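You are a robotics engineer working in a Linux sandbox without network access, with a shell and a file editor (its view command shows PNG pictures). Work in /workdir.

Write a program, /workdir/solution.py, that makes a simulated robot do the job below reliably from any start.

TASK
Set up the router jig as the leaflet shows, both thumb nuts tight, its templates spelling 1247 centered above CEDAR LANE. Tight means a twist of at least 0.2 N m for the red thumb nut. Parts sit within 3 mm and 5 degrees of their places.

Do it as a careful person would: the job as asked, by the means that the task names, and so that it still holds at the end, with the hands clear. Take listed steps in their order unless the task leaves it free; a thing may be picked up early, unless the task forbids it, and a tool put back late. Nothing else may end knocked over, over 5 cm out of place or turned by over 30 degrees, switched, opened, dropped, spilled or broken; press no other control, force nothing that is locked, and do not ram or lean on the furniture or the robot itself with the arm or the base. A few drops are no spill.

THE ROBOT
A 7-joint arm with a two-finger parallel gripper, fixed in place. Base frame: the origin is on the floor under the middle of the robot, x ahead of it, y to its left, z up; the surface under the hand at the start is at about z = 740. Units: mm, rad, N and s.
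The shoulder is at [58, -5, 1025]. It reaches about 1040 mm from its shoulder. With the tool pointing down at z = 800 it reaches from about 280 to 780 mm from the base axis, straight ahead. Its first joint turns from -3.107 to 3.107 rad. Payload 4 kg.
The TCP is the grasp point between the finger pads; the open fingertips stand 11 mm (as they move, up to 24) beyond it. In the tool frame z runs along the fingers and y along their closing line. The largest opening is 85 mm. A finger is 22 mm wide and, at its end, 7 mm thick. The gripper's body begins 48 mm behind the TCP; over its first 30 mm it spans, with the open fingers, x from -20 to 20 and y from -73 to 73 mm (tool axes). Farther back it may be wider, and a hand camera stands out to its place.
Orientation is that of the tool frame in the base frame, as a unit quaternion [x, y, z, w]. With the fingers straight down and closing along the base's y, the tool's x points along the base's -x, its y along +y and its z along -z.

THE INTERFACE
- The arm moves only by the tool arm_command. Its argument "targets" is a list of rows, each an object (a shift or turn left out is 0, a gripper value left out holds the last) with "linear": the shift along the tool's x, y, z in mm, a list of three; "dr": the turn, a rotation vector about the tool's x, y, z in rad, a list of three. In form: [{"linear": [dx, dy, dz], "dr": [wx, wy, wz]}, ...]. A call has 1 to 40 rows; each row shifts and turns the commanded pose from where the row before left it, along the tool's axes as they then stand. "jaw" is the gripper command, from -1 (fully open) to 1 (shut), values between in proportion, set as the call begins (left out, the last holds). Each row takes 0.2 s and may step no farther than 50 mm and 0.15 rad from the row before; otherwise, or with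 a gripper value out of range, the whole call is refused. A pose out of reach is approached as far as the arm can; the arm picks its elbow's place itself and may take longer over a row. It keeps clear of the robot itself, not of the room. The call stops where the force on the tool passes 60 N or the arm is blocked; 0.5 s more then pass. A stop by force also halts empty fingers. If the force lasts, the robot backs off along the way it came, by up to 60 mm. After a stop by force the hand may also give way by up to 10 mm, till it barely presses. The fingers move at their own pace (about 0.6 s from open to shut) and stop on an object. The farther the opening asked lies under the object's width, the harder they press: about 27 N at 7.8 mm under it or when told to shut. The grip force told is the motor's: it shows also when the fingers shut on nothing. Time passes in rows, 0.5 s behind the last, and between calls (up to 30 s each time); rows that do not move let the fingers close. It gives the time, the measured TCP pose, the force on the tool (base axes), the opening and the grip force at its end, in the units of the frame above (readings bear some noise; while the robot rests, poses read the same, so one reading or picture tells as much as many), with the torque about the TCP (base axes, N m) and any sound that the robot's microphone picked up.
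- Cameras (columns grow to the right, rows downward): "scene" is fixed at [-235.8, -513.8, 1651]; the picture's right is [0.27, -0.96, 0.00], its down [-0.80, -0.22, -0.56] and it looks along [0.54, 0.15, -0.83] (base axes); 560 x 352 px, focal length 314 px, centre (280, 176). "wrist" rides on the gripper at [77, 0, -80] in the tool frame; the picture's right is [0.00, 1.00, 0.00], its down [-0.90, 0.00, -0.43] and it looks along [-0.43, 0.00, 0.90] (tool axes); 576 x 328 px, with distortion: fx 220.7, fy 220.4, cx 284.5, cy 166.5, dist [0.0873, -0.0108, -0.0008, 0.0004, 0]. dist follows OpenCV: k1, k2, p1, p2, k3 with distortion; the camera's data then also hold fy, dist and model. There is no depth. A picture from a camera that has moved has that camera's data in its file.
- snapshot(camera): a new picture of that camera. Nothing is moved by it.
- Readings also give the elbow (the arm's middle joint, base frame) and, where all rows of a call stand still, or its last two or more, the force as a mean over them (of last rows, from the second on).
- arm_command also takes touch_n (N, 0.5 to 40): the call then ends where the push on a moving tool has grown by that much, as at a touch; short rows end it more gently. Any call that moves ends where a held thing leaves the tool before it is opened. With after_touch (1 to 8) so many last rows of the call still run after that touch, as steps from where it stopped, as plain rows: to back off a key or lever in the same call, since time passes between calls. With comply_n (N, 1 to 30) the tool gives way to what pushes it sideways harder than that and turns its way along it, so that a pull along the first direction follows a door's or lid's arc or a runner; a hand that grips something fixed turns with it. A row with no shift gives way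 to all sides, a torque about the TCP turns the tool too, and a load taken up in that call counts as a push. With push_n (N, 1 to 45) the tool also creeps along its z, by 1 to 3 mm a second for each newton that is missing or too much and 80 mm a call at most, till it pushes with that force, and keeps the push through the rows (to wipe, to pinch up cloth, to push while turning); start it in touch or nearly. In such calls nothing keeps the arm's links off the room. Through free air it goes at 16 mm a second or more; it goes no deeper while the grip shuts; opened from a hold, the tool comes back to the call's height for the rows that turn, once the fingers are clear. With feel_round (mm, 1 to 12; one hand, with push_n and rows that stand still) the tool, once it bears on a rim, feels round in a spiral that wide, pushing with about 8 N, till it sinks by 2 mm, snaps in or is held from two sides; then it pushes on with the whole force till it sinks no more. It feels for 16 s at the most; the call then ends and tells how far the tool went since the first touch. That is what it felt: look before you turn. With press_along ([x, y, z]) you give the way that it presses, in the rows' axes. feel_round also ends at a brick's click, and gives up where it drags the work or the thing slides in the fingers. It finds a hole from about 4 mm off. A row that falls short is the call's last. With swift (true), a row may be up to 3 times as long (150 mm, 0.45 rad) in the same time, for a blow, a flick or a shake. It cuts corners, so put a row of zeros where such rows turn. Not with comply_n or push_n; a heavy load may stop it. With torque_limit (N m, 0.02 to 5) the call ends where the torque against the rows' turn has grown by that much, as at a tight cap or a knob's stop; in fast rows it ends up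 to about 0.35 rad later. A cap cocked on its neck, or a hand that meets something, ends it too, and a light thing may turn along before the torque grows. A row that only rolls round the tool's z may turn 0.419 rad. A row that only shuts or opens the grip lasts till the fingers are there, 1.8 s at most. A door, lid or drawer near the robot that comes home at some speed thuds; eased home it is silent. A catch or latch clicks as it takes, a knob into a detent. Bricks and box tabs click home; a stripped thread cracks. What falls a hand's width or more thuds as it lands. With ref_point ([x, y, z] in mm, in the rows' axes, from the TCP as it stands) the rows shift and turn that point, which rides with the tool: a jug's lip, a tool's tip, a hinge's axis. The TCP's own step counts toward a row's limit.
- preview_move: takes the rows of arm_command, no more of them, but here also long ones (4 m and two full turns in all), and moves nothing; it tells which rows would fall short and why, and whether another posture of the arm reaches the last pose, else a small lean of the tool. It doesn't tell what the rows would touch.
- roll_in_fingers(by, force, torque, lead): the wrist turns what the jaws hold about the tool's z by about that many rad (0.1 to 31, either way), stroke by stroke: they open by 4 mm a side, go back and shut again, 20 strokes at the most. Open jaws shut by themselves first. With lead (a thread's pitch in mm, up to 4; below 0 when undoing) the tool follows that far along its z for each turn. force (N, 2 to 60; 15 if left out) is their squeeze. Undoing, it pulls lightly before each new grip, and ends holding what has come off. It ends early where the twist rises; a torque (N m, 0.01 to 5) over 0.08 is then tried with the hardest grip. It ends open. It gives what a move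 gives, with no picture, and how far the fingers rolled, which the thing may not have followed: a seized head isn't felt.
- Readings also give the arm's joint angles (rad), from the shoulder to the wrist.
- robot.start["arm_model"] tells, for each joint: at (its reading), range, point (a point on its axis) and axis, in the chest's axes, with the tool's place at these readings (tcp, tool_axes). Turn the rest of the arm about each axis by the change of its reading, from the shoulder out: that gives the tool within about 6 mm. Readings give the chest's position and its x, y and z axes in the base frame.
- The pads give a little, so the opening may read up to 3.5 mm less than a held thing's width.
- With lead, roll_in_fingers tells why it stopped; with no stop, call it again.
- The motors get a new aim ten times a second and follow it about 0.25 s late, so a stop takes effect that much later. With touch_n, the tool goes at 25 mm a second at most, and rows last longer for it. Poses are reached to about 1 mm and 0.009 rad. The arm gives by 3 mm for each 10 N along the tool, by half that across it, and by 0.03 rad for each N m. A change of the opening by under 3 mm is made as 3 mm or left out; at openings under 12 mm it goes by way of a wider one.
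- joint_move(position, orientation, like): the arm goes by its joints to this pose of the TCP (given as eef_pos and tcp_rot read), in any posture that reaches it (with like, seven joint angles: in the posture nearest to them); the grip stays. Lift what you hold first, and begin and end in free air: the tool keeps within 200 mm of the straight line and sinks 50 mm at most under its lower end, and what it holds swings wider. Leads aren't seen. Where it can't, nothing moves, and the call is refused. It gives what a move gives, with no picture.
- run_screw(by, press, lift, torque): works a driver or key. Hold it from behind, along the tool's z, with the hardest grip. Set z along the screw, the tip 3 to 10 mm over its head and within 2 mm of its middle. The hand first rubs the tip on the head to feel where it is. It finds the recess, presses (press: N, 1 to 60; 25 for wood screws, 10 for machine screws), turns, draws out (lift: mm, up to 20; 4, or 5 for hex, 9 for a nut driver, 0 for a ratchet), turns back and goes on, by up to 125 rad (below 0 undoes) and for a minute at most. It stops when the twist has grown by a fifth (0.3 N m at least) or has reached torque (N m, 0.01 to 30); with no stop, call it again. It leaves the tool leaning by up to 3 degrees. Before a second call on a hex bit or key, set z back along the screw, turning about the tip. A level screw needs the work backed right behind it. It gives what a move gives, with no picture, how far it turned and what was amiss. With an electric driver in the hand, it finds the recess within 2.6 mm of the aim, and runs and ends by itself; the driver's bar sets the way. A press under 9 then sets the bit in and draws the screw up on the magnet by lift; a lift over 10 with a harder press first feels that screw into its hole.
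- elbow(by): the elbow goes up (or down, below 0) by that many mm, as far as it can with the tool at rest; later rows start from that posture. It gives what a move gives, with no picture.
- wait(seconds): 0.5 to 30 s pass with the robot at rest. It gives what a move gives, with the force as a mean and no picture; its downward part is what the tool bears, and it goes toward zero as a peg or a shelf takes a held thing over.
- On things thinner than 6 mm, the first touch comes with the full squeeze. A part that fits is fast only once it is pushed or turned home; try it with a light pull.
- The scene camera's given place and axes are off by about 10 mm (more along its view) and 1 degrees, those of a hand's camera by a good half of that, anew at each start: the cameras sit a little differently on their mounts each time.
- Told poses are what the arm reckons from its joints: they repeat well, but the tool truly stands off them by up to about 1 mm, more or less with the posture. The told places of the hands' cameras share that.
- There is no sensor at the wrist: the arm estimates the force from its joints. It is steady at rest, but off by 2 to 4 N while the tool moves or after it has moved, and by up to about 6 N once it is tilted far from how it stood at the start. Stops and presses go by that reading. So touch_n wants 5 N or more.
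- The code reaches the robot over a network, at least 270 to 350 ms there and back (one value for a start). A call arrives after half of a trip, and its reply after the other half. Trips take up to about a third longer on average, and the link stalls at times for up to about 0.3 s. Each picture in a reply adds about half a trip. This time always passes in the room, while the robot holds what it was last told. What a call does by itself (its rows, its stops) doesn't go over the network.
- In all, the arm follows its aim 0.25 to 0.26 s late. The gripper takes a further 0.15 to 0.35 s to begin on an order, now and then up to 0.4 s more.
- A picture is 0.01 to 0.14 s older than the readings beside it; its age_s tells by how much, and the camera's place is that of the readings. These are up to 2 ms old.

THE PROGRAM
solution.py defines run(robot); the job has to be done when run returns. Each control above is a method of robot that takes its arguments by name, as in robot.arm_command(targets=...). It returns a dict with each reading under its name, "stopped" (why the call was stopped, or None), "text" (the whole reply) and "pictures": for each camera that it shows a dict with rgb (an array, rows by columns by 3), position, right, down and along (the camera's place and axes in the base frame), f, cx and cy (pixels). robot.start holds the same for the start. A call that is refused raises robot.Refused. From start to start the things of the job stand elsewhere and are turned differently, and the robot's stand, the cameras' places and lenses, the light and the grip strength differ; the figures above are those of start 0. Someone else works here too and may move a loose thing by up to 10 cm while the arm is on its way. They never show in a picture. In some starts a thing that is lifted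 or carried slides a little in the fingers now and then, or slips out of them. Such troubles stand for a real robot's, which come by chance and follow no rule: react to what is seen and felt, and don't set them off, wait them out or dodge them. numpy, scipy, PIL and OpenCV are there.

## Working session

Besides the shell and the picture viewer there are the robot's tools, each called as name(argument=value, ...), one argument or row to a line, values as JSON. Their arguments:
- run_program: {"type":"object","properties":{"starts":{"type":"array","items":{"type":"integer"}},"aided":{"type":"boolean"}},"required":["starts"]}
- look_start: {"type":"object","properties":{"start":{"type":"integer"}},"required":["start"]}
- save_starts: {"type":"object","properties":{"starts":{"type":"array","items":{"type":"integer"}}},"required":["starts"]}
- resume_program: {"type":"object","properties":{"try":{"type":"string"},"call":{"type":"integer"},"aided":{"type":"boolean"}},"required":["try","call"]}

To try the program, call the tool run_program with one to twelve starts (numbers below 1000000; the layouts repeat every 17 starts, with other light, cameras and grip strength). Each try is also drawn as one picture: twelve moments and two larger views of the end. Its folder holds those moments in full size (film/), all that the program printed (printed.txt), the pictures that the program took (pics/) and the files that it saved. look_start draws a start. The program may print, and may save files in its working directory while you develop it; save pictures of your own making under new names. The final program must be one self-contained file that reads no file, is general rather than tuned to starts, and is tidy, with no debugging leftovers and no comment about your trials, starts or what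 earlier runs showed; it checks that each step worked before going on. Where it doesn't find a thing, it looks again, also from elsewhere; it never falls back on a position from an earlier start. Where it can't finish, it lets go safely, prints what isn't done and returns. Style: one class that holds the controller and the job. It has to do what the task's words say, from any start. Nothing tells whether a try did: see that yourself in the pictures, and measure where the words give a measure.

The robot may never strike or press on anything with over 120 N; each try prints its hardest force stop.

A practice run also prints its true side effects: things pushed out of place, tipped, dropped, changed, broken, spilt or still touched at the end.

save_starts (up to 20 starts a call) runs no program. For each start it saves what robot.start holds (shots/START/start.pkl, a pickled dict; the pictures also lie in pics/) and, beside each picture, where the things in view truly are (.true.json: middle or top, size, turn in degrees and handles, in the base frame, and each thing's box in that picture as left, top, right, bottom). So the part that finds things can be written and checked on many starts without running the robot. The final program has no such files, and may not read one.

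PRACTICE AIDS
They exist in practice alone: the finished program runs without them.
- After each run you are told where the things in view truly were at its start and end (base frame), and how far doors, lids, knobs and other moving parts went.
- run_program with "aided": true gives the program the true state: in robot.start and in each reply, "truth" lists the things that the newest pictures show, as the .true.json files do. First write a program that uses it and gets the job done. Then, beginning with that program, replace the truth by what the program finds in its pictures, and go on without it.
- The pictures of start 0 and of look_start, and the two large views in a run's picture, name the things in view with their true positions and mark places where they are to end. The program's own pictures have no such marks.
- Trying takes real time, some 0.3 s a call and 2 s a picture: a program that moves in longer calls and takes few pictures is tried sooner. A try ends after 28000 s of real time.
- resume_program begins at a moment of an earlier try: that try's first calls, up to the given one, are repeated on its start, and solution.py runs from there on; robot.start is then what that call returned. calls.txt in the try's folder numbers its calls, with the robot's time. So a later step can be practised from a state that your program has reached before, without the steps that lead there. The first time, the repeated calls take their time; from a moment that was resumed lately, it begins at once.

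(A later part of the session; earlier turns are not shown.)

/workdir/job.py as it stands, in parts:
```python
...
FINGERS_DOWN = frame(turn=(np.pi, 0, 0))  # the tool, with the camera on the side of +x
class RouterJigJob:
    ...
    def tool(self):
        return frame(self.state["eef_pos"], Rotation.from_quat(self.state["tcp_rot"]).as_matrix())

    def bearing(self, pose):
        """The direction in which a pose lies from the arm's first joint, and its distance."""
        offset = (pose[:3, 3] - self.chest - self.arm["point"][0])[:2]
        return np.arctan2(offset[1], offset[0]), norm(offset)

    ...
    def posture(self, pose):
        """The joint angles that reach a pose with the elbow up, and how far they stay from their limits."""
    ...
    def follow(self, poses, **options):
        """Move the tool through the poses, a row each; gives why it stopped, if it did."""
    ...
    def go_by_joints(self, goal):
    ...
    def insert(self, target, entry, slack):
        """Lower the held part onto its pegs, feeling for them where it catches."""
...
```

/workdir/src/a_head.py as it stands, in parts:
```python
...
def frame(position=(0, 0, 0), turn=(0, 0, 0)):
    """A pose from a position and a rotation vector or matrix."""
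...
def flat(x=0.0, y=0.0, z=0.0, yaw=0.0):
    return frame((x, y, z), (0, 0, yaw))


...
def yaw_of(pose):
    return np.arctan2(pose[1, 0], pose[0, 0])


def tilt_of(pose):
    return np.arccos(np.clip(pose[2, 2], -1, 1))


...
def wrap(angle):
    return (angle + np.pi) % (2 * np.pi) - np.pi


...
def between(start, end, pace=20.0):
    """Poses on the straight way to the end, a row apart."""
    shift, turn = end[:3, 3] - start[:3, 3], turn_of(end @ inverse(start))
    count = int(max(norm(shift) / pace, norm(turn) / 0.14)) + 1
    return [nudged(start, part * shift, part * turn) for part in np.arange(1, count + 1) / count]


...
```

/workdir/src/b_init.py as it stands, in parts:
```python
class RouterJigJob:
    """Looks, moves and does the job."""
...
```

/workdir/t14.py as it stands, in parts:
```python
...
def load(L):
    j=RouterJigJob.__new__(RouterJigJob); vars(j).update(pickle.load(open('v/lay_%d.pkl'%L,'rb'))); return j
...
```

```bash
cd /workdir && cat src/e_job.py src/z_run.py
```

```text
    # --------------------------------------------------------------------------- choosing a grip

    def room(self, points, others):
        """The least distance from the points to the table, the bed and the other parts."""
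        least = points[:, 2].min() - self.table + 3
        for other in others + [Record(kind="bed", pose=self.jig)]:
            local, boxes = carry(inverse(other.pose), points), BOXES[other.kind]
            local = local[np.all((local > boxes[:, 0].min(0) - 6) & (local < boxes[:, 1].max(0) + 6), 1), None]
            if len(local):
                least = min(least, np.maximum(boxes[:, 0] - local, local - boxes[:, 1]).max(-1).min())
        return least

    @staticmethod
    def grip_on(part, choice):
        """A choice of grip worked out: the tool's pose on the part, as deep as what the part lies on allows."""
        form = SHAPES[part.kind]
        width = form.size[not choice.across]
        opening = round(width * np.cos(choice.roll) + THICK * np.sin(abs(choice.roll))) + 2 * choice.play
        axes = flat(z=-THICK / 2, yaw=choice.turn) @ frame((choice.shift, 0, 0), (choice.roll, 0, 0))
        hand = FINGERS_DOWN @ frame(turn=(0, choice.lean, 0)) @ frame((0, 0, -fingertip(width)))
        tips = np.array([carry(axes @ hand, list(product((-11.3, 11.3), (side * width / 2, side * (opening / 2 + 7.3)),
                                                         [fingertip(width)]))) for side in (-1, 1)])
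        under = np.clip(tips, *BOXES[part.kind][0]) * (1, 1, 0) - (0, 0, form.thick)
        depth = -tips[:, ::2, 2].min(1).max()
        lift = max(depth - GRIP_DEPTH, 1.2 + ((under - tips) @ part.pose[2, :3]).max())
        return Record(hold=axes @ flat(z=lift) @ hand, width=width, opening=opening, depth=depth - lift)

    def wrist_turn(self, tool, other):
        """How far the wrist turns between two poses of the tool."""
        return abs(wrap(yaw_of(tool) - self.bearing(tool)[0]) - wrap(yaw_of(other) - self.bearing(other)[0]))

    def best_end(self, part, way, places):
        """Of the places, the handiest to which a grip can bring a part, and its cost."""
        hold, options = inverse(between_pads(inverse(way.hold), part.kind)), []
        for place in places:
            tool = place @ hold
            swing = norm(turn_of(place @ inverse(part.pose))) if part.kind in RAILS else 0.0
            cost = 0.25 * self.wrist_turn(part.pose @ way.hold, tool) + 3 * swing
            options.append((cost + 0.2 * abs(wrap(yaw_of(tool) - self.bearing(tool)[0])), place, tool))
        for cost, place, tool in sorted(options, key=lambda option: option[0]):
            if self.within_reach(tool) and self.within_reach(nudged(tool, (0, 0, 40))):
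                if self.room(carry(tool, hand_points(way.width + 7)), self.placed) > 0.5:
                    return cost, place
        return DETOUR, None

    def plan(self, part, target):
        """Choose a grip, and the pose to bring the part to; none if it has to be set aside and taken anew."""
        places = [target @ flat(yaw=turn) for turn in like_turns(part.kind)]
        others = [other for other in self.loose + self.placed if other is not part and gap(other.pose, part.pose) < 350]
        least, best = np.inf, None
        for choice in GRIPS[part.kind]:
            if choice.cost > least:
                break
            way = self.grip_on(part, choice)
            tool = part.pose @ way.hold
            cost = (choice.cost + 0.8 * (GRIP_DEPTH - way.depth) + 0.25 * self.wrist_turn(self.aim, tool)
                    + 0.1 * max(0.0, abs(carry(inverse(self.jig) @ tool, (100, 0, -90))[0]) - 520)
                    + 5 * sum(gap(tool, tried) < 30 and abs(tool[:3, 1] @ tried[:3, 1]) > 0.9 for tried in self.blocked))
            if cost > least or way.depth < 3:
                continue
            cost += 3 * max(0.0, 2 - self.room(carry(tool, hand_points(way.opening)), others))
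            if cost < least and self.within_reach(tool) and self.within_reach(self.raised(tool, way.width)):
                extra, way.target = (0.0, None) if choice.across else self.best_end(part, way, places)
                if cost + extra < least:
                    least, best = cost + extra, way
                    way.cost = least
        if best is None:
            self.locate(part)
            raise Failed("the arm does not reach it")
        return best

    # ---------------------------------------------------------------------------- handling a part

    def find(self, kind, sign, near):
        """The nearest loose part of that kind; the bench is searched if none is known."""
        views, places = [], [(x, y) for y, way in ((-150, 1), (30, -1), (-280, 1)) for x in way * np.linspace(-520, 520, 9)]
        while True:
            known = [part for part in self.loose if (part.kind, part.sign) == (kind, sign)]
            if known:
                return min(known, key=lambda part: gap(part.pose, near))
            if not places:
                raise Failed("it is nowhere to be seen")
            views = views[-4 * (kind in RAILS) or len(views):] + [self.look_over(*places.pop(0), -20, FAR, np.pi / 2)]
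            self.note(views)

    def update(self, part, views):
        """Measure a loose part in close views; if it is not there, see where it has got to."""
        fitted = self.measure(part.kind, part.pose, views)
        if fitted.score < 0.45 or (part.sign and self.read_glyph(part.kind, fitted.pose, views[-1])[1] != part.sign):
            self.loose = [other for other in self.loose if other is not part]
            self.look_around(part)
            raise Failed("it is no longer where it was")
        part.pose = fitted.pose

    def locate(self, part):
        """Measure a part from two sides."""
        self.update(part, self.look_along(part, NEAR))

    def inspect(self, part, way):
        """Go to just over a part, and measure it and its neighbours from there."""
        above, views = part.pose @ flat(z=40) @ way.hold, []
        if part.kind in RAILS:
            views = [self.look(end, NEAR, yaw_of(above)) for end in holes_of(part)]
        elif part.kind == "thumb nut":
            views = [self.look(part.pose[:3, 3], NEAR, yaw_of(above), back=-30)]
        self.travel(above, way.opening)
        views.append(self.snapshot())
        self.note(views[-1:], part.pose[2, 3])
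        for other in self.loose:
            if self.alike(part, other) and (other.kind, other.sign) == (part.kind, part.sign):
                part.pose = other.pose
        self.loose = [other for other in self.loose if not (self.alike(part, other) and other.sign == part.sign)] + [part]
        self.update(part, views)

    def fetch(self, part, target):
        """Grip a loose part and lift it."""
        way = self.plan(part, target)
        for attempt in range(3):
            self.inspect(part, way)
            way = self.plan(part, target)
            off = inverse(self.aim) @ part.pose @ flat(z=40) @ way.hold
            if attempt == 2 or (norm(off[:3, 3]) < 25 and norm(turn_of(off)) < 0.4):
                return self.pick(part, way)

    def pick(self, part, way):
        grasp, above = part.pose @ way.hold, part.pose @ flat(z=THICK + PIN_HEIGHT) @ way.hold
        if gap(self.aim, above) > 50 or norm(turn_of(inverse(self.aim) @ above)) > 0.4:
            self.travel(part.pose @ flat(z=40) @ way.hold, way.opening)
        self.move(between(self.aim, above, 15), jaw=1 - 2 * way.opening / WIDE_OPEN)
        if self.follow(between(self.aim, nudged(self.aim, grasp[:3, 3] - self.tool()[:3, 3]), 3), touch_n=TOUCH):
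            short = gap(self.tool(), grasp)
            self.follow(between(self.aim, self.aim @ frame((0, 0, -2))))
            if short > min(3.0, way.depth - 2):
                self.blocked.append(grasp)
                raise Failed("the fingers met something")
        self.set_opening(0)
        if not -4 < self.state["width"] - way.width < 2.5:
            self.set_opening(way.opening)
            self.blocked.append(grasp)
            raise Failed("the fingers did not close on it")
        grip = between_pads(inverse(self.tool()) @ part.pose, part.kind)
        self.held = Record(kind=part.kind, sign=part.sign, grip=grip, way=way)
        self.loose = [other for other in self.loose if other is not part]
        self.vacated.append(flat(*part.pose[:3, 3], yaw_of(part.pose)))
        clear = nudged(self.aim, (0, 0, 15))
        self.move(between(self.aim, clear, 5) + between(clear, self.raised(clear, way.width)))

    def in_hand(self):
        """The held part, where it is now."""
        return Record(kind=self.held.kind, sign=self.held.sign, pose=self.tool() @ self.held.grip)

    def holding(self):
        return self.state["width"] > self.held.way.width - 4

    def check_grip(self):
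        """See how the held part lies in the fingers."""
        held, round_one = self.held, self.held.kind == "thumb nut"
        if not self.holding():
            raise Failed("it slipped out of the fingers")
        view = self.snapshot()
        spread = (1, .5, .7, .0003, .05, .0003) if round_one else (3, .5, 2, .0003, .05, .005)
        fitted = self.fit(held.kind, view.tool @ held.grip, [view], (8, 5, 3, 2, 1.5), spread)
        if fitted.score < 0.4:
            raise Failed("it is not seen in the fingers")
        held.grip = between_pads(inverse(view.tool) @ fitted.pose, held.kind, 0.5)

    def release(self):
        """Open the fingers and lift them off the part."""
        self.loose.append(self.in_hand())
        width, self.held = self.held.way.width, None
        self.set_opening(width + 7)
        self.move(between(self.aim, nudged(self.aim, (0, 0, 40)), 10))

    def lower(self, depth):
        """Go down that far, or till something is touched."""
        self.follow(between(self.aim, nudged(self.aim, (0, 0, -depth)), 2.5), touch_n=TOUCH)

    def set_aside(self):
        """Lay the held part down where a part has lain before and there is room."""
        held = self.held
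        margins = skin(BOXES[held.kind][0] + ((-12, -16, 5), (12, 16, 0)), 6)
        for spot in self.vacated:
            places = [spot @ flat(yaw=turn) for turn in (like_turns(held.kind) if held.kind in RAILS else ANY_TURN)]
            places = [place for place in places if self.room(carry(place, margins), self.loose + self.placed) > 0]
            place = self.best_end(self.in_hand(), Record(hold=inverse(held.grip), width=held.way.width), places)[1]
            if place is not None:
                self.travel(place @ flat(z=20) @ inverse(held.grip))
                self.lower(place[2, 3] + 20 - THICK - self.table)
                return self.release()
        raise Failed("there is no room to put it down")

    def recover(self):
        """Put down what is still in the fingers, or see where it fell."""
        if self.holding():
            return self.set_aside()
        part, self.held = self.in_hand(), None
        self.look_around(part)

    # ---------------------------------------------------------------------------- fitting the parts

    def line_up(self, target, entry):
        """Hold the part just over the pegs that it is to go on, whose tops are entry above its underside."""
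        over = target @ flat(z=entry + 5)
        self.travel(over @ inverse(self.held.grip))
        self.check_grip()
        self.settle(over @ inverse(self.held.grip), np.abs(SHAPES[self.held.kind].holes).max(), 0.35)

    def feel_round(self, width):
        """Press down lightly and feel about for a way in."""
        self.call("arm_command", targets=[{}] * 10, push_n=10, feel_round=width,
                  press_along=(-self.tool()[2, :3]).tolist())
        self.aim = self.tool()

    def insert(self, target, entry, slack):
        """Lower the held part onto its pegs, feeling for them where it catches."""
        def left():
            return self.in_hand().pose[2, 3] - target[2, 3]

        self.line_up(target, entry)
        sunk, widths = np.inf, [2, 2, 3, 4]
        while widths:
            before = left()
            self.lower(before + 0.5) if sunk > 2 else self.feel_round(widths.pop(0))
            if left() > slack or not self.holding():
                self.check_grip()
            if left() < slack:
                return self.release()
            sunk = before - left()
        raise Failed("it does not go onto its pegs")

    @staticmethod
    def sits(part, target, slack):
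        """Whether a part lies the right way round with its holes on their pegs, at most slack too high."""
        holes = np.array([(*hole, 0) for hole in SHAPES[part.kind].holes])
        offsets = [carry(inverse(target) @ part.pose @ flat(yaw=turn), holes) - holes for turn in like_turns(part.kind)]
        return any(norm(offset[:, :2]).max() < 2 and offset[:, 2].max() < slack for offset in offsets)

    def bring(self, step, slack):
        """Get a part onto its pegs, and look to see that it is; what goes wrong on the way is done over."""
        trouble = "it does not sit on its pegs"
        for _ in range(14):
            try:
                if self.held:
                    self.recover()
                part = self.find(step.kind, step.sign, step.target)
                if gap(part.pose, step.target) < 15:
                    self.locate(part)
                    if self.sits(part, step.target, slack):
                        return part
                self.fetch(part, step.target)
                if self.held.way.target is not None:
                    self.insert(self.held.way.target, step.entry, slack)
            except (Failed, self.robot.Refused) as reason:
                trouble = reason
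        raise Failed(trouble)

    def turn_nut(self, nut):
        """Turn a nut that sits on its stud; gives whether it resists with the whole torque."""
        width = 2 * NUT_RADIUS
        grasp = (flat(*nut.pose[:3, 3], self.bearing(nut.pose)[0]) @ FINGERS_DOWN
                 @ frame((0, 0, GRIP_DEPTH - fingertip(width))))
        self.travel(grasp, width + 12)
        self.settle(grasp, NUT_RADIUS, 0.4)
        stops = []
        while len(stops) < 5 and not any(stops[:-1]):
            stops.append(self.call("roll_in_fingers", by=2 if any(stops) else 31, lead=THREAD_PITCH, torque=TIGHT))
        self.aim = self.tool()
        self.move(between(self.aim, nudged(self.aim, (0, 0, 40)), 10))
        return all(stop and "torque" in stop for stop in stops[-2:])

    def screw_on(self, step):
        """Set a nut on its stud and turn it till it is tight and seen to be down on its bar."""
        tight = False
        for _ in range(5):
            nut = self.bring(step, THREAD_LENGTH + SLACK)
            if tight and self.sits(nut, step.target, SLACK):
                return nut
            tight = self.turn_nut(nut)
        raise Failed("it does not get tight")

    def install(self, step):
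        step.part = self.screw_on(step) if step.kind == "thumb nut" else self.bring(step, SLACK)
        self.loose = [other for other in self.loose if other is not step.part]
        self.placed.append(step.part)
        self.blocked = []

    # -------------------------------------------------------------------------------------- the job

    def steps(self):
        """The parts in the leaflet's order: each one's place, and how far its pegs stand above its underside."""
        def step(kind, x, y, z, peg_top, yaw=0.0, sign=None):
            return Record(kind=kind, sign=sign, target=self.jig @ flat(x, y, z, yaw), part=None,
                          entry=peg_top - z + SHAPES[kind].thick)

        return ([step("wide rail", 0, 0, RAIL_TOP, STUD_TOP)]
                + [step("narrow rail", 0, y, RAIL_TOP, DOWEL_TOP) for y in (POST_Y, -POST_Y)]
                + [step("clamp bar", x, 0, RAIL_TOP + THICK, STUD_TOP, np.pi / 2) for x in (-POST_X, POST_X)]
                + [step("thumb nut", x, 0, RAIL_TOP + THICK + NUT_HEIGHT, STUD_TOP) for x in (-POST_X, POST_X)]
                + [step("digit" if sign.isdigit() else "letter", x, row * (POST_Y + PIN_Y) / 2, RAIL_TOP + THICK,
                        RAIL_TOP + THICK, sign=sign) for word, row, first in WORDS for sign, x in zip(word, COLUMNS[first:])])

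    def check_all(self, steps):
        """Look over the templates once more; one that does not sit is to be done again."""
        views = [self.look_over(x, 0, RAIL_TOP, NEAR + 30, np.pi / 2) for x in (-140, -50, 50, 140)]
        for step in steps:
            if step.sign:
                nearest = sorted(views, key=lambda view: gap(self.eye(view), step.target))[:2]
                fitted = self.measure(step.kind, step.part.pose, nearest)
                if fitted.score < 0.45 or not self.sits(Record(kind=step.kind, pose=fitted.pose), step.target, SLACK):
                    self.placed = [other for other in self.placed if other is not step.part]
                    self.loose.append(step.part)
                    step.part = None

    def stand_clear(self):
        """Put down whatever is held, and lift the hand away."""
        if self.held and self.holding():
            try:
                self.set_aside()
            except (Failed, self.robot.Refused):
                self.lower(self.aim[2, 3] - self.table)
                self.release()
        self.follow(between(self.aim, nudged(self.aim, (0, 0, max(0.0, self.table + 220 - self.aim[2, 3])))))

    def work(self):
        steps = []
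        try:
            self.survey()
            steps = self.steps()
            for _ in range(2):
                for step in steps:
                    if step.part is None:
                        self.install(step)
                if _ == 0:
                    self.check_all(steps)
        except (Failed, self.robot.Refused) as trouble:
            left = ", ".join(f"{step.kind} {step.sign or ''}".strip() for step in steps if step.part is None)
            print(f"Stopped, as {trouble}. Not done: {left or 'the whole job'}.")
        else:
            print("The jig is set up: 1247 above CEDAR LANE, both nuts tight.")
        self.stand_clear()


def run(robot):
    RouterJigJob(robot).work()
```

```bash
cd /workdir && cat harness.py show.py solution.py mk.sh lg.sh t13.py t14.py t15.py t16.py t18.py
```

```text
"""dev only: logging / recording / checkpoints round the job"""
import pickle,time,os,traceback,copy,gzip
import numpy as np
import job
from job import *
np.set_printoptions(precision=2,suppress=True,linewidth=200)
def ps(p): return '(%.2f %.2f %.2f y%.2f t%.2f)'%(*p[:3,3],np.degrees(yaw_of(p)),np.degrees(tilt_of(p)))
class Rec:
    def __init__(s,robot,log,record=True):
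        s.robot=robot; s.start=robot.start; s.Refused=robot.Refused; s.n=0; s.log=log; s.f=open('rec.pkl','wb') if record else None
        if s.f: pickle.dump(('start',{},robot.start),s.f)
    def __getattr__(s,name):
        def f(**k):
            r=getattr(s.robot,name)(**k); s.n+=1
            if s.f: pickle.dump((name,k,r),s.f); s.f.flush()
            o={a:b for a,b in k.items() if a not in('targets','like','orientation','position')}
            if name=='snapshot': s.log('  #%d snap'%s.n)
            else:
                s.log('  #%d %.0fs %s%s %s -> %s F%s T%s w%.1f q3 %.2f q7 %.2f %s'%(s.n,r['time_s'],name,'[%d]'%len(k['targets']) if 'targets' in k else '',{a:(round(b,2) if isinstance(b,float) else b) for a,b in o.items()} or '',r['eef_pos'],r['contact_force'],r['torque'],r['width'],r['joint angles'][2],r['joint angles'][6],
                  ''))
                if name not in('arm_command','joint_move') or r['stopped'] or 'push_n' in k or 'sound' in r['text']: s.log('     TEXT',' | '.join(l for l in r['text'].split('\n') if l.split(':')[0] not in KNOWN).replace('; the commanded pose now lies on the row\'s line, as far along as the tool got','').replace('the force on the tool changed by as much as was asked','TOUCH'))
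            return r
        return f
KNOWN={"joints allow a turn about the tool's z of",'text','time_s','eef_pos','tcp_rot','contact_force','torque','width','finger_force','joint angles','elbow','chest position','chest axes','pictures','truth'}
class Replay:
    class Refused(Exception): pass
    class End(BaseException): pass
    def __init__(s,run):
        s.f=open(run+'/rec.pkl','rb'); s.start=pickle.load(s.f)[2]
    def __getattr__(s,name):
        def f(**k):
            try: n,kk,r=pickle.load(s.f)
            except EOFError: raise Replay.End('eof')
            if n!=name: raise Replay.End('diverged %s %s'%(n,name))
            return r
        return f
def records(run):
    f=open(run+'/rec.pkl','rb'); out=[]
    while True:
        try: out.append(pickle.load(f))
        except EOFError: return out
def short(x):
    if isinstance(x,np.ndarray) and x.shape==(4,4): return ps(x)
    if isinstance(x,Record):
        d=vars(x)
        if 'image' in d: return 'view'
        return '<'+' '.join('%s'%short(d[k]) if k in('kind','sign','pose') else '%s=%s'%(k,short(d[k])) for k in ('kind','sign','pose','score','shares','swell','hold','opening','depth','cost','target') if d.get(k) is not None)+'>'
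    if isinstance(x,(list,tuple)): return '['+', '.join(short(y) for y in x)+']'
    if isinstance(x,(float,np.floating)): return '%.2f'%x
    return str(x)
class Dev(RouterJigJob):
    depth=0; quiet=0
    def __init__(s,robot,record=True,out='log.txt'):
        s.out=open(out,'w'); s.t0=time.time(); super().__init__(Rec(robot,s.log,record))
    def log(s,*a): print(' '*s.depth+' '.join(map(str,a)),file=s.out,flush=True)
    def checkpoint(s,tag):
        if getattr(s,'nock',0): return
        d={k:v for k,v in vars(s).items() if k not in('robot','out','t0','state','marks','depth','lastm')}
        pickle.dump(d,open('ck_%d.pkl'%s.robot.n,'wb')); s.log('CHECKPOINT',s.robot.n,tag,'real %.0fs'%(time.time()-s.t0),'cpu %.0fs'%time.process_time())
    @classmethod
    def resume(cls,robot,run,n):
        s=cls.__new__(cls); s.out=open('log.txt','w'); s.t0=time.time(); vars(s).update(pickle.load(open('/workdir/runs/%s/ck_%d.pkl'%(run,n),'rb')))
        s.robot=Rec(robot,s.log); s.robot.n=n; s.state=robot.start; return s
def trace(name,args=True,quiet=False,ck=False,extra=None):
    if not hasattr(RouterJigJob,name): return
    def f(s,*a,**k):
        if ck: s.checkpoint(name+' '+short(a[:2]))
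        show=not s.quiet
        if show and name!='fit': s.log('>',name,short(a) if args else '')
        s.depth+=1; s.quiet+=quiet
        try: r=getattr(RouterJigJob,name)(s,*a,**k)
        except Failed as e:
            s.log('FAILED in',name,':',e); raise
        finally: s.depth-=1; s.quiet-=quiet
        if name=='measure': s.lastm=r
        if show and (r is not None or extra): s.log('<',name,a[0] if name=='fit' else '',short(r) if r is not None else '',extra(s) if extra else '')
        return r
    setattr(Dev,name,f)
mnt=lambda s:'mount %s %s table %.2f'%(s.mount_error[:3,3],np.degrees(turn_of(s.mount_error)),s.table)
for n in ('survey','install','check_all','insert','turn_nut','recover'): trace(n,ck=True)
for n in ('fetch','find','inspect','look_around','plan','pick','release','lower','feel_round','fit','find_bed','set_aside','line_up','turn_over','stand_clear'): trace(n)
trace('check_grip',extra=lambda s:'grip '+rpy(FINGERS_DOWN@s.held.grip)+' in jig '+rpy(inverse(s.jig)@s.tool()@s.held.grip))
trace('measure',args=False,quiet=True)
trace('locate',extra=lambda s:' '.join(rpy(inverse(s.jig)@s.lastm.pose).split()))
trace('settle',extra=lambda s:ps(s.tool()))
trace('note',args=False,quiet=True,extra=lambda s:' '.join('%s(%.0f,%.0f,%.0f,t%.0f)'%(p.sign or p.kind[:2],*(inverse(s.jig)@p.pose)[:3,3],np.degrees(tilt_of(p.pose))) for p in s.loose)); trace('calibrate',args=False,quiet=True,extra=mnt); trace('refine_mount',args=False,quiet=True,extra=mnt)
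def offline(run,n):
    """job object at checkpoint n with all views of the run (by call number)"""
    R=records('/workdir/runs/'+run); j=RouterJigJob.__new__(RouterJigJob); vars(j).update(pickle.load(open('/workdir/runs/%s/ck_%d.pkl'%(run,n),'rb')))
    j.__dict__.setdefault('balance',np.ones(3,np.float32))
    first=int(open('/workdir/runs/%s/log.txt'%run).read().split('#')[1].split()[0])-1
    V={}; st=R[0][2]
    for i,(name,k,r) in enumerate(R):
        if name=='snapshot': V[i+first]=j.view_of(r['pictures']['wrist'],st['width'])
        else: st=r
    j.state=st
    return j,V
def rpy(p):
    a=Rotation.from_matrix(p[:3,:3]).as_euler('ZYX',degrees=True); return '(%.2f %.2f %.2f yaw %.2f pitch %.2f roll %.2f)'%(*p[:3,3],*a)

def replay(run):
    """rerun the code on the recorded replies, writing checkpoints into the run's folder"""
    os.chdir('/workdir/runs/'+run); j=Dev(Replay('.'),record=False,out='/tmp/replay.txt')
    try: j.work()
    except (Replay.End,Exception) as e: print('ended',repr(e))
    os.chdir('/workdir')
import pickle,cv2,numpy as np,sys
def sheet(ims,cols,out):
    h=max(i.shape[0] for i in ims);w=max(i.shape[1] for i in ims)
    ims=[cv2.copyMakeBorder(i,0,h-i.shape[0],0,w-i.shape[1],0) for i in ims]
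    while len(ims)%cols: ims.append(ims[0]*0)
    im=np.vstack([np.hstack(ims[i:i+cols]) for i in range(0,len(ims),cols)]); k=min(1,1800/max(im.shape))
    cv2.imwrite(out,cv2.resize(im,None,fx=k,fy=k,interpolation=cv2.INTER_AREA))
if __name__=='__main__':
    S=pickle.load(open(sys.argv[1]+'/shots.pkl','rb')); sc=float(sys.argv[2]); cols=int(sys.argv[3])
    ims=[]
    for i in map(int,sys.argv[4:]):
        im=cv2.resize(S[i]['rgb'][:,:,::-1],None,fx=sc,fy=sc,interpolation=cv2.INTER_CUBIC); cv2.putText(im,str(i)+' '+str(S[i].get('tag','')),(5,22),0,0.7,(0,255,255),2); ims.append(im)
    sheet(ims,cols,'v/a.png')
def row(ims,out='v/a.png',h=800):
    ims=[np.ascontiguousarray(np.rot90(i)) if i.shape[1]>i.shape[0] else i for i in ims]
    sheet([np.hstack([cv2.resize(i,(int(i.shape[1]*h/i.shape[0]),h),interpolation=cv2.INTER_AREA) for i in ims])],1,out)
def crops(items,cols,size=(120,120),zoom=4,out='v/a.png'):
    """items: (run, call, centre px or None)"""
    from harness import records
    ims=[]; C={}
    for run,n,px in items:
        if run not in C: C[run]=(records('/workdir/runs/'+run),int(open('/workdir/runs/%s/log.txt'%run).read().split('#')[1].split()[0])-1)
        R,first=C[run]; im=np.ascontiguousarray(np.array(R[n-first][2]['pictures']['wrist']['rgb'])[:,:,::-1])
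        if px is not None: im=cv2.getRectSubPix(im,size,tuple(map(float,px)))
        im=cv2.resize(im,None,fx=zoom,fy=zoom,interpolation=cv2.INTER_CUBIC); cv2.putText(im,'%s %d'%(run[9:],n),(5,22),0,0.7,(0,255,255),2); ims.append(im)
    sheet(ims,cols,out)
def overlay(j,v,kind,pose,zoom=3,pad=25):
    import job
    from job import carry,inverse
    eye=inverse(inverse(j.eye(v))@pose)[:3,3]; E=job.edges_in_view(kind,eye); P=carry(pose,E[:,:3]); px=j.project(v,P)[j.in_sight(v,P)]
    lo=np.maximum(px.min(0)-pad,0).astype(int); hi=(px.max(0)+pad).astype(int)
    im=np.clip(v.image[lo[1]:hi[1],lo[0]:hi[0],::-1],0,255); im=(255*(im/255)**0.6).astype(np.uint8)
    im=cv2.resize(im,None,fx=zoom,fy=zoom,interpolation=cv2.INTER_CUBIC)
    for p in (px-lo+0.5)*zoom-0.5: cv2.circle(im,(int(p[0]*16),int(p[1]*16)),12,(0,255,0),-1,cv2.LINE_AA,4)
    return im
import sys; sys.path.insert(0,'/workdir')
from harness import *
def run(robot):
    j=Dev(robot)
    try: j.work()
    except Exception: traceback.print_exc(file=j.out); traceback.print_exc(limit=-2)
    j.checkpoint('end')
cd /workdir; cat src/*.py > job.py
#!/bin/sh
# lg.sh RUN [regex]: terse log
grep -E "${2:-CHECKPOINT.*(set_on|install|screw|end)|FAILED|TEXT|< check_grip|< measure|NUT|Error|< plan|> feel}" /workdir/runs/$1/log.txt | sed 's/^ *//; s/shares=/s/; s/ swell=\[[^]]*\]//; s/ target=.*//' | cut -c1-${3:-170}
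from harness import *
import sys,glob
for run in sys.argv[1:]:
    cks=sorted(int(f.split('ck_')[1][:-4]) for f in glob.glob('runs/%s/ck_*.pkl'%run)); n=cks[1]
    j,V=offline(run,n); ks=[k for k in V if k<=n]; vs=[V[k] for k in ks]
    j.loose=[]; j.vacated=[]; j.blocked=[]; t=time.time()
    j.note(vs[1:7]+vs[9:15],j.table+21)
    print(run,'layout',int(run.split('start')[1])%17,len(j.loose),'%.1fs'%(time.time()-t),''.join(sorted(p.sign or p.kind[0].lower() for p in j.loose)))
    pickle.dump(vars(j),open('v/lay_%d.pkl'%(int(run.split('start')[1])%17),'wb'))
from harness import *
import sys
def load(L):
    j=RouterJigJob.__new__(RouterJigJob); vars(j).update(pickle.load(open('v/lay_%d.pkl'%L,'rb'))); return j
if __name__=='__main__':
  for L in (9,10):
    j=load(L)
    for p in j.loose:
        if 'rail' in p.kind: print(L,p.kind,rpy(inverse(j.jig)@p.pose))
  for L in (0,6,16):
    j=load(L); print(L,' '.join('%s(%.0f,%.0f,%.0f,t%.0f)'%(p.sign or p.kind[:2],*(inverse(j.jig)@p.pose)[:3,3],np.degrees(tilt_of(p.pose))) for p in j.loose))
from harness import *
import glob,show
def first(run):
    n=sorted(int(f.split('ck_')[1][:-4]) for f in glob.glob('runs/%s/ck_*.pkl'%run))[1]
    j,V=offline(run,n); j.vacated=[]; j.blocked=[]; return j,{k:v for k,v in V.items() if k<=n}
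if __name__=='__main__':
  for run in ('019_start26','019_start27'):
    j,V=first(run); vs=list(V.values()); vs=vs[1:7]+vs[9:15]
    plans=[j.plan_view(v,j.table+21) for v in vs]
    f0=j.fit
    def fit(kind,*a,**k):
        r=f0(kind,*a,**k)
        if r.score>0.5 and r.shares[HOLE]>.65: print(kind,rpy(inverse(j.jig)@r.pose),'%.2f'%r.score,r.shares,np.bincount(r.sources))
        return r
    j.fit=fit; j.find_strips(RAILS,vs,plans)
  ims=[]
  for run,k,P in (('019_start17',27,(440,-245,-22)),('019_start17',36,(440,-245,-22)),('017_start6',27,(435,-250,-22))):
    j,V=first(run); v=V[k]; plan=j.plan_view(v,j.table+21)
    spots,col=j.dark_spots(plan,2.5); near=norm(spots-carry(j.jig,P))<50; print(run,k,carry(inverse(j.jig),spots[near]).round().tolist(),((col[:,0]-col[:,2])/(col.max(1)+1))[near])
    for pose in j.hole_pairs(spots[near],'letter',8):
        m,s,p=j.read_glyph('letter',pose,v)
        if m>0.2:
            for tilt in (0,.35,-.35):
                f=j.fit('letter',p@frame(turn=(0,tilt,0)),[v],(4,4,3,2,1.5),(20,20,12,.3,.3,.5)); print('  %.2f'%m,s,tilt,rpy(inverse(j.jig)@f.pose),'%.2f'%f.score,f.shares,j.read_glyph('letter',f.pose,v)[:2]); ims.append(show.overlay(j,v,'letter',f.pose,4,12))
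  show.sheet(ims,6,'v/a.png')
from t14 import *
for L in map(int,sys.argv[1:]):
    j=load(L); j.locate=lambda p:None; out=[]; t0=time.time()
    for st in j.steps():
        known=[p for p in j.loose if (p.kind,p.sign)==(st.kind,st.sign)]
        nm=st.sign or st.kind[:2]
        if not known: out.append(nm+':missing'); continue
        p=min(known,key=lambda p:gap(p.pose,st.target))
        try:
            w=j.plan(p,st.target); h=inverse(between_pads(inverse(w.hold),p.kind)); tool=p.pose@w.hold
            room=j.room(carry(tool,hand_points(w.opening)),[o for o in j.loose+j.placed if o is not p])
            if w.cost>4 or w.target is None: out.append('%s:c%.1f d%.1f lean%.0f roll%.0f room%.1f r%.0f t%.0f%s'%(nm,w.cost,w.depth,np.degrees(tilt_of(h)),np.degrees(np.arcsin(w.hold[2,1])),room,j.bearing(p.pose)[1],np.degrees(tilt_of(p.pose)),' ASIDE' if w.target is None else ''))
            j.aim=st.target@h
        except Failed as e: out.append(nm+':FAIL r%.0f t%.0f'%(j.bearing(p.pose)[1],np.degrees(tilt_of(p.pose))))
        j.loose=[o for o in j.loose if o is not p]; j.placed.append(Record(kind=p.kind,sign=p.sign,pose=st.target))
    print(L,'%.0fs'%(time.time()-t0),' | '.join(out),flush=True)
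from t15 import *
j,V=offline('017_start6',190); P=carry(j.jig,(-465,-41,-26)); ims=[]
for ks in ([8],[10],[13],[17],[120],[8,13],[10,17],[8,10,13,17,120]):
    t=time.time(); f=j.fit_nut(P,[V[k] for k in ks]); print(ks,'%.1fs'%(time.time()-t),carry(inverse(j.jig)@f.pose,(0,0,-5)),(inverse(j.jig)@f.pose)[:3,2],'%.2f %.2f'%(f.score,f.match),f.shares,f.swell)
for k in ks: ims.append(show.overlay(j,V[k],'thumb nut',f.pose,8,8))
show.sheet(ims,5,'v/a.png')
for run in ('019_start17','019_start20','019_start27','019_start31','019_start25'):
    j,V=first(run); out=[]
    for k,v in V.items():
        for p in j.find_nuts(v,j.plan_view(v,j.table+21)): out.append('%d:(%.0f,%.0f,%.0f) t%.0f m%.2f'%(k,*(inverse(j.jig)@p.pose)[:3,3],np.degrees(tilt_of(p.pose)),p.score))
    print(run,' '.join(out))
# chain error
R=records('runs/020_start111'); j,V=offline('020_start111',41); e=[]
for n,k,r in R:
    if n not in('snapshot',): j.state=r; e.append(j.chain(np.array(r['joint angles']))[0][:3,3]-j.tool()[:3,3])
print('chain err',np.abs(e).max(0),np.mean(e,0))
```

View /workdir/start0/pics/000_scene.png

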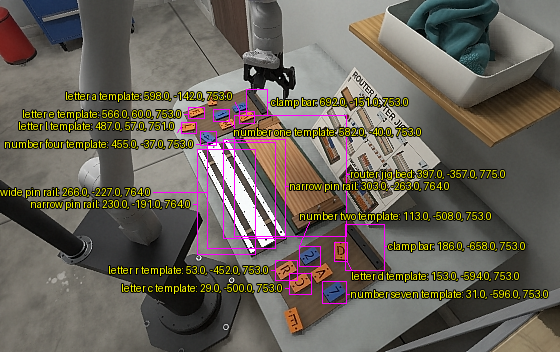

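```bash
cd /workdir && ls runs | tail -30; ls runs/020_start111 | head -60; nproc; free -g
```

```text
011_start1
011_start6
012_start1
013_start6
014_start1
014_start6
015_start1
016_start6
017_start1
017_start16
017_start2
017_start6
018_start6
019_start17
019_start20
019_start21
019_start22
019_start24
019_start25
019_start26
019_start27
019_start28
019_start29
019_start30
019_start31
020_start100
020_start102
020_start105
020_start111
020_start115
calls.txt
ck_0.pkl
ck_103.pkl
ck_121.pkl
ck_129.pkl
ck_141.pkl
ck_148.pkl
ck_151.pkl
ck_161.pkl
ck_192.pkl
ck_201.pkl
ck_213.pkl
ck_225.pkl
ck_236.pkl
ck_245.pkl
ck_257.pkl
ck_264.pkl
ck_277.pkl
ck_284.pkl
ck_295.pkl
ck_302.pkl
ck_315.pkl
ck_322.pkl
ck_335.pkl
ck_342.pkl
ck_358.pkl
ck_365.pkl
ck_376.pkl
ck_384.pkl
ck_401.pkl
ck_408.pkl
ck_41.pkl
ck_418.pkl
ck_424.pkl
ck_435.pkl
ck_446.pkl
ck_459.pkl
ck_466.pkl
ck_478.pkl
ck_485.pkl
ck_500.pkl
ck_506.pkl
ck_516.pkl
ck_525.pkl
ck_53.pkl
ck_68.pkl
ck_79.pkl
ck_91.pkl
film
film.png
log.txt
pics
printed.txt
rec.pkl
solution.py
2
               total        used        free      shared  buff/cache   available
Mem:               3           0           3           0           0           3
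Swap:              0           0           0
```

```bash
cd /workdir && ls v/lay_*; cat > t19.py <<'E'
from t14 import *
import glob
for L in range(17):
    try: j=load(L)
    except Exception: print(L,'none'); continue
    out=[]
    for p in j.loose:
        b,r=j.bearing(p.pose)
        if r>690: out.append('%s r%.0f ang%.0f t%.0f'%(p.sign or p.kind[:2],r,np.degrees(wrap(2*(yaw_of(p.pose)-b))/2),np.degrees(tilt_of(p.pose))))
    print(L,'jig r%.0f b%.0f yaw%.0f'%(j.bearing(j.jig)[1],np.degrees(j.bearing(j.jig)[0]),np.degrees(yaw_of(j.jig))),' | '.join(out))
print(j.arm)
E
python t19.py; ./lg.sh 020_start100 "plan|FAILED|< measure|> pick" 200 | head -40
```

```text
v/lay_0.pkl
v/lay_1.pkl
v/lay_10.pkl
v/lay_11.pkl
v/lay_12.pkl
v/lay_13.pkl
v/lay_14.pkl
v/lay_16.pkl
v/lay_2.pkl
v/lay_3.pkl
v/lay_4.pkl
v/lay_5.pkl
v/lay_6.pkl
v/lay_7.pkl
v/lay_8.pkl
v/lay_9.pkl
0 jig r491 b-47 yaw-135 
1 jig r430 b10 yaw-90 cl r734 ang45 t5
2 jig r544 b-52 yaw-135 cl r790 ang10 t0 | th r696 ang78 t0
3 jig r490 b-47 yaw-135 cl r704 ang-76 t12
4 jig r430 b10 yaw-90 cl r699 ang36 t0
5 jig r495 b-52 yaw-135 cl r757 ang38 t6
6 jig r507 b-46 yaw-135 cl r704 ang25 t0
7 jig r545 b-52 yaw-135 cl r715 ang-62 t4 | cl r727 ang-52 t0
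8 jig r491 b-41 yaw-135 cl r729 ang42 t0
9 jig r504 b-58 yaw-135 cl r728 ang85 t10 | th r734 ang-87 t0 | D r787 ang-50 t0
10 jig r541 b-47 yaw-135 cl r724 ang-41 t14 | cl r740 ang6 t5
11 jig r430 b10 yaw-90 A r696 ang-52 t0
12 jig r424 b-3 yaw-90 
13 jig r492 b-41 yaw-135 cl r740 ang21 t5
14 jig r542 b-41 yaw-135 cl r720 ang57 t0 | cl r733 ang-80 t0 | th r697 ang5 t0
15 none
16 jig r596 b-37 yaw-135 cl r789 ang56 t0 | th r750 ang4 t0 | N r735 ang73 t14 | A r694 ang57 t0 | 5 r728 ang53 t0 | E r690 ang25 t14
{'at': [-0.81297, 0.27437, 0.02147, 1.56957, -0.00489, 1.298, -2.30506], 'range': [[-3.05433, 3.05433], [-2.19911, 2.19911], [-3.05433, 3.05433], [0.03491, 2.53073], [-3.05433, 3.05433], [-2.04204, 2.04204], [-3.05433, 3.05433]], 'point': [[60.0, 0.0, -128.4], [56.1, -3.7, 0.0], [90.6, -49.5, 202.5], [134.5, -86.6, 405.0], [273.9, -231.1, 348.7], [342.5, -306.6, 320.2], [342.5, -306.6, 152.7]], 'axis': [[0.0, 0.0, 1.0], [0.7263, 0.6874, 0.0], [-0.1862, 0.1968, -0.9626], [0.7403, 0.6723, -0.0058], [-0.6462, 0.7139, 0.2697], [0.7412, 0.6713, -0.001], [0.001, 0.0004, 1.0]], 'slides': [False, False, False, False, False, False, False], 'tcp': [342.4, -306.6, 10.7], 'tool_axes': [[-1.0, -0.0017, 0.001], [-0.0017, 1.0, -0.0004], [-0.001, -0.0004, -1.0]]}
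> plan [<wide rail (325.99 -238.92 765.54 y-132.80 t0.00)>, (467.46 -357.04 789.43 y-135.01 t0.01)]
< plan  <hold=(-0.00 -0.00 13.62 y180.00 t0.00) opening=51 depth=8.50 cost=0.51
< measure  <(325.94 -238.92 766.55 y-132.79 t0.00) score=0.99 s[1.   0.97 0.48]> 
> plan [<wide rail (325.94 -238.92 766.55 y-132.79 t0.00)>, (467.46 -357.04 789.43 y-135.01 t0.01)]
< plan  <hold=(-0.00 -0.00 13.62 y180.00 t0.00) opening=51 depth=8.50 cost=0.43
> pick [<wide rail (325.94 -238.92 766.55 y-132.79 t0.00)>, <hold=(-0.00 -0.00 13.62 y180.00 t0.00) opening=51 depth=8.50 cost=0.43
< measure  <(467.93 -357.10 789.61 y-134.97 t0.00) score=0.89 s[0.93 1.   0.34]> 
> plan [<narrow rail (363.55 -273.49 767.33 y-132.75 t0.00)>, (509.88 -399.48 789.44 y-135.01 t0.01)]
< plan  <hold=(-0.00 -0.00 15.50 y180.00 t0.00) opening=22 depth=8.50 cost=0.54
< measure  <(363.59 -273.43 767.18 y-132.75 t0.00) score=0.91 s[0.96 1.   0.74]> 
> plan [<narrow rail (363.59 -273.43 767.18 y-132.75 t0.00)>, (509.88 -399.48 789.44 y-135.01 t0.01)]
< plan  <hold=(-0.00 -0.00 15.50 y180.00 t0.00) opening=22 depth=8.50 cost=0.43
> pick [<narrow rail (363.59 -273.43 767.18 y-132.75 t0.00)>, <hold=(-0.00 -0.00 15.50 y180.00 t0.00) opening=22 depth=8.50 cost=0.43
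< measure  <(510.25 -399.13 790.18 y-135.00 t0.23) score=0.99 s[0.99 1.   0.59]> 
> plan [<narrow rail (288.83 -204.42 766.80 y-132.85 t0.00)>, (425.04 -314.61 789.43 y-135.01 t0.01)]
< plan  <hold=(-0.00 -0.00 15.50 y180.00 t0.00) opening=22 depth=8.50 cost=0.53
< measure  <(288.70 -204.23 767.28 y-132.76 t0.00) score=0.98 s[0.99 1.   0.59]> 
> plan [<narrow rail (288.70 -204.23 767.28 y-132.76 t0.00)>, (425.04 -314.61 789.43 y-135.01 t0.01)]
< plan  <hold=(-0.00 -0.00 15.50 y180.00 t0.00) opening=22 depth=8.50 cost=0.43
> pick [<narrow rail (288.70 -204.23 767.28 y-132.76 t0.00)>, <hold=(-0.00 -0.00 15.50 y180.00 t0.00) opening=22 depth=8.50 cost=0.43
< measure  <(425.37 -314.53 789.77 y-135.09 t0.00) score=0.99 s[0.99 0.97 0.63]> 
> plan [<clamp bar (852.44 -101.89 757.02 y58.80 t0.00)>, (612.45 -212.12 799.46 y-45.01 t0.01)]
< plan  <hold=(-14.40 2.43 19.21 y4.34 t37.62) opening=33 depth=5.23 cost=10.02
< measure  <(851.92 -101.01 761.08 y58.32 t9.02) score=0.80 s[0.8  0.92 0.  ]> 
> plan [<clamp bar (851.92 -101.01 761.08 y58.32 t9.02)>, (612.45 -212.12 799.46 y-45.01 t0.01)]
< measure  <(851.90 -101.07 758.18 y58.68 t0.00) score=0.94 s[0.95 0.95 0.  ]> 
FAILED in plan : the arm does not reach it
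FAILED in fetch : the arm does not reach it
> plan [<clamp bar (851.90 -101.07 758.18 y58.68 t0.00)>, (612.45 -212.12 799.46 y-45.01 t0.01)]
< plan  <hold=(-14.40 2.43 19.21 y4.34 t37.62) opening=33 depth=5.23 cost=10.26
< measure  <(851.79 -101.00 761.14 y58.23 t9.14) score=0.83 s[0.83 0.88 0.  ]> 
> plan [<clamp bar (851.79 -101.00 761.14 y58.23 t9.14)>, (612.45 -212.12 799.46 y-45.01 t0.01)]
< measure  <(852.04 -101.21 758.10 y58.69 t0.00) score=0.87 s[0.94 0.92 0.  ]> 
FAILED in plan : the arm does not reach it
FAILED in fetch : the arm does not reach it
> plan [<clamp bar (852.04 -101.21 758.10 y58.69 t0.00)>, (612.45 -212.12 799.46 y-45.01 t0.01)]
< plan  <hold=(-14.40 2.43 19.21 y4.34 t37.62) opening=33 depth=5.23 cost=10.26
< measure  <(851.93 -100.99 761.22 y58.35 t10.15) score=0.89 s[0.89 0.88 0.  ]> 
> plan [<clamp bar (851.93 -100.99 761.22 y58.35 t10.15)>, (612.45 -212.12 799.46 y-45.01 t0.01)]
< measure  <(851.93 -101.21 758.04 y58.67 t0.00) score=0.85 s[0.92 0.99 0.  ]> 
```

```bash
cd /workdir && cat > solution.py <<'E'
import sys; sys.path.insert(0,'/workdir')
from harness import *
def run(robot):
    j=RouterJigJob(robot)
    j.jig=flat(2000,0,778,-np.pi/2)
    b=-0.2
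    def at(r,z,lean=0): 
        return flat(60+r*np.cos(b),r*np.sin(b),z,b)@FINGERS_DOWN@frame(turn=(0,lean,0))
    j.go_by_joints(at(700,1000))
    for r in (715,722,726,730,734,738):
        j.follow(between(j.aim,at(r,900))+[at(r,900)]*2); t=j.tool()
        print(r,'got %.1f z %.1f tilt %.2f'%(j.bearing(t)[1],t[2,3],np.degrees(np.pi-tilt_of(t))),j.state['joint angles'],j.state['stopped'],'model',j.posture(at(r,900))[0][3].round(2))
    j.follow(between(j.aim,at(690,1000)))
    for r in (715,722,726,730,734):
        j.follow(between(j.aim,at(r,1000,0.5))+[at(r,1000,0.5)]*2)
    for r in (830,850,860,870,875,880,885,890):
        g=at(r,830,0.5); j.follow(between(j.aim,g)+[g]*2); t=j.tool()
        print(r,'got %.1f z %.1f tilt %.2f'%(j.bearing(t)[1],t[2,3],np.degrees(np.pi-tilt_of(t))),j.state['joint angles'],j.state['stopped'],'model',j.posture(g)[0][3].round(2))
E
echo ok
```

```text
ok
```

run_program(
  starts=[0],
)

```text
start 0: the program ran to its end; ended at 67 s after 25 calls; force stops 0; side effects: none; picture: runs/021_start0/film.png
truly, at the start (base frame, mm): router jig bed middle [397.0, -357.0, 775.0], turned -135.0 degrees; narrow pin rail middle [230.0, -191.0, 764.0], turned -135.0 degrees; wide pin rail middle [266.0, -227.0, 764.0], turned -135.0 degrees; narrow pin rail middle [303.0, -263.0, 764.0], turned -135.0 degrees; clamp bar middle [692.0, -151.0, 753.0], turned 135.0 degrees; clamp bar middle [186.0, -658.0, 753.0], turned 137.0 degrees; number one template middle [582.0, -40.0, 753.0], turned -135.0 degrees; number two template middle [113.0, -508.0, 753.0], turned -133.0 degrees; number four template middle [455.0, -37.0, 753.0], turned 155.0 degrees; number seven template middle [31.0, -596.0, 753.0], turned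 -133.0 degrees; letter c template middle [29.0, -500.0, 753.0], turned 46.0 degrees; letter e template middle [566.0, 60.0, 753.0], turned -135.0 degrees; letter d template middle [153.0, -594.0, 753.0], turned -78.0 degrees; letter a template middle [598.0, -142.0, 753.0], turned -135.0 degrees; letter r template middle [53.0, -452.0, 753.0], turned -133.0 degrees; letter l template middle [487.0, 57.0, 751.0], turned -159.0 degrees
truly, at the end (base frame, mm): router jig bed middle [397.0, -357.0, 775.0], turned -135.0 degrees; narrow pin rail middle [230.0, -191.0, 764.0], turned -135.0 degrees; wide pin rail middle [266.0, -227.0, 764.0], turned -135.0 degrees; narrow pin rail middle [303.0, -263.0, 764.0], turned -135.0 degrees; clamp bar middle [692.0, -151.0, 753.0], turned 135.0 degrees; clamp bar middle [186.0, -658.0, 753.0], turned 137.0 degrees; number one template middle [582.0, -40.0, 753.0], turned -135.0 degrees; number two template middle [113.0, -508.0, 753.0], turned -133.0 degrees; number four template middle [455.0, -37.0, 753.0], turned 155.0 degrees; number seven template middle [31.0, -596.0, 753.0], turned -133.0 degrees; letter c template middle [29.0, -500.0, 753.0], turned 46.0 degrees; letter e template middle [566.0, 60.0, 753.0], turned -135.0 degrees; letter d template middle [153.0, -594.0, 753.0], turned -78.0 degrees; letter a template middle [598.0, -142.0, 753.0], turned -135.0 degrees; letter r template middle [53.0, -452.0, 753.0], turned -133.0 degrees; letter l template middle [487.0, 57.0, 751.0], turned -159.0 degrees
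715 got 696.1 z 893.0 tilt 0.26 [-0.166, 1.133, 0.183, 0.443, -0.162, 1.573, 0.028] None model -0.13
722 got 703.4 z 893.2 tilt 0.26 [-0.173, 1.178, 0.183, 0.337, -0.166, 1.63, 0.017] None model 0.07
726 got 707.0 z 893.4 tilt 0.26 [-0.18, 1.206, 0.183, 0.271, -0.169, 1.667, 0.012] None model -0.44
730 got 711.2 z 893.2 tilt 0.26 [-0.188, 1.255, 0.183, 0.161, -0.173, 1.726, 0.002] None model 0.48
734 got 714.3 z 893.3 tilt 0.32 [-0.197, 1.307, 0.185, 0.037, -0.178, 1.792, -0.01] None model 0.33
738 got 716.8 z 892.1 tilt 0.81 [-0.197, 1.314, 0.243, 0.021, -0.232, 1.794, -0.012] None model 0.48
830 got 810.9 z 823.0 tilt 28.63 [0.058, 1.161, 0.738, 0.906, -0.908, 0.81, 0.428] None model 0.74
850 got 831.4 z 823.6 tilt 28.63 [0.023, 1.213, 0.756, 0.763, -0.888, 0.873, 0.354] None model 0.57
860 got 841.4 z 823.4 tilt 28.63 [0.002, 1.243, 0.764, 0.684, -0.88, 0.904, 0.314] None model 0.47
870 got 850.7 z 823.3 tilt 28.63 [-0.021, 1.274, 0.773, 0.597, -0.869, 0.941, 0.271] None model 0.33
875 got 855.9 z 823.3 tilt 28.63 [-0.035, 1.292, 0.78, 0.545, -0.864, 0.962, 0.244] None model 0.22
880 got 860.9 z 823.0 tilt 28.63 [-0.051, 1.311, 0.785, 0.489, -0.859, 0.984, 0.216] None model 0.01
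885 got 865.6 z 823.5 tilt 28.63 [-0.068, 1.332, 0.791, 0.426, -0.853, 1.011, 0.188] None model 0.29
890 got 871.3 z 823.5 tilt 28.63 [-0.093, 1.358, 0.799, 0.342, -0.846, 1.044, 0.147] None model 0.07
```

```bash
cd /workdir && head -c 1500 runs/021_start0/calls.txt
```

```text
1 9.0 s arm_command
2 17.8 s arm_command
3 26.7 s arm_command
4 29.0 s arm_command
5 31.6 s arm_command
6 33.0 s arm_command
7 34.5 s arm_command
8 35.9 s arm_command
9 37.5 s arm_command
10 43.3 s arm_command
11 45.6 s arm_command
12 47.8 s arm_command
13 49.2 s arm_command
14 50.6 s arm_command
15 52.0 s arm_command
16 53.4 s arm_command
17 56.7 s arm_command
18 58.1 s arm_command
19 59.5 s arm_command
20 60.9 s arm_command
21 62.4 s arm_command
22 63.8 s arm_command
23 65.2 s arm_command
24 66.7 s arm_command
```

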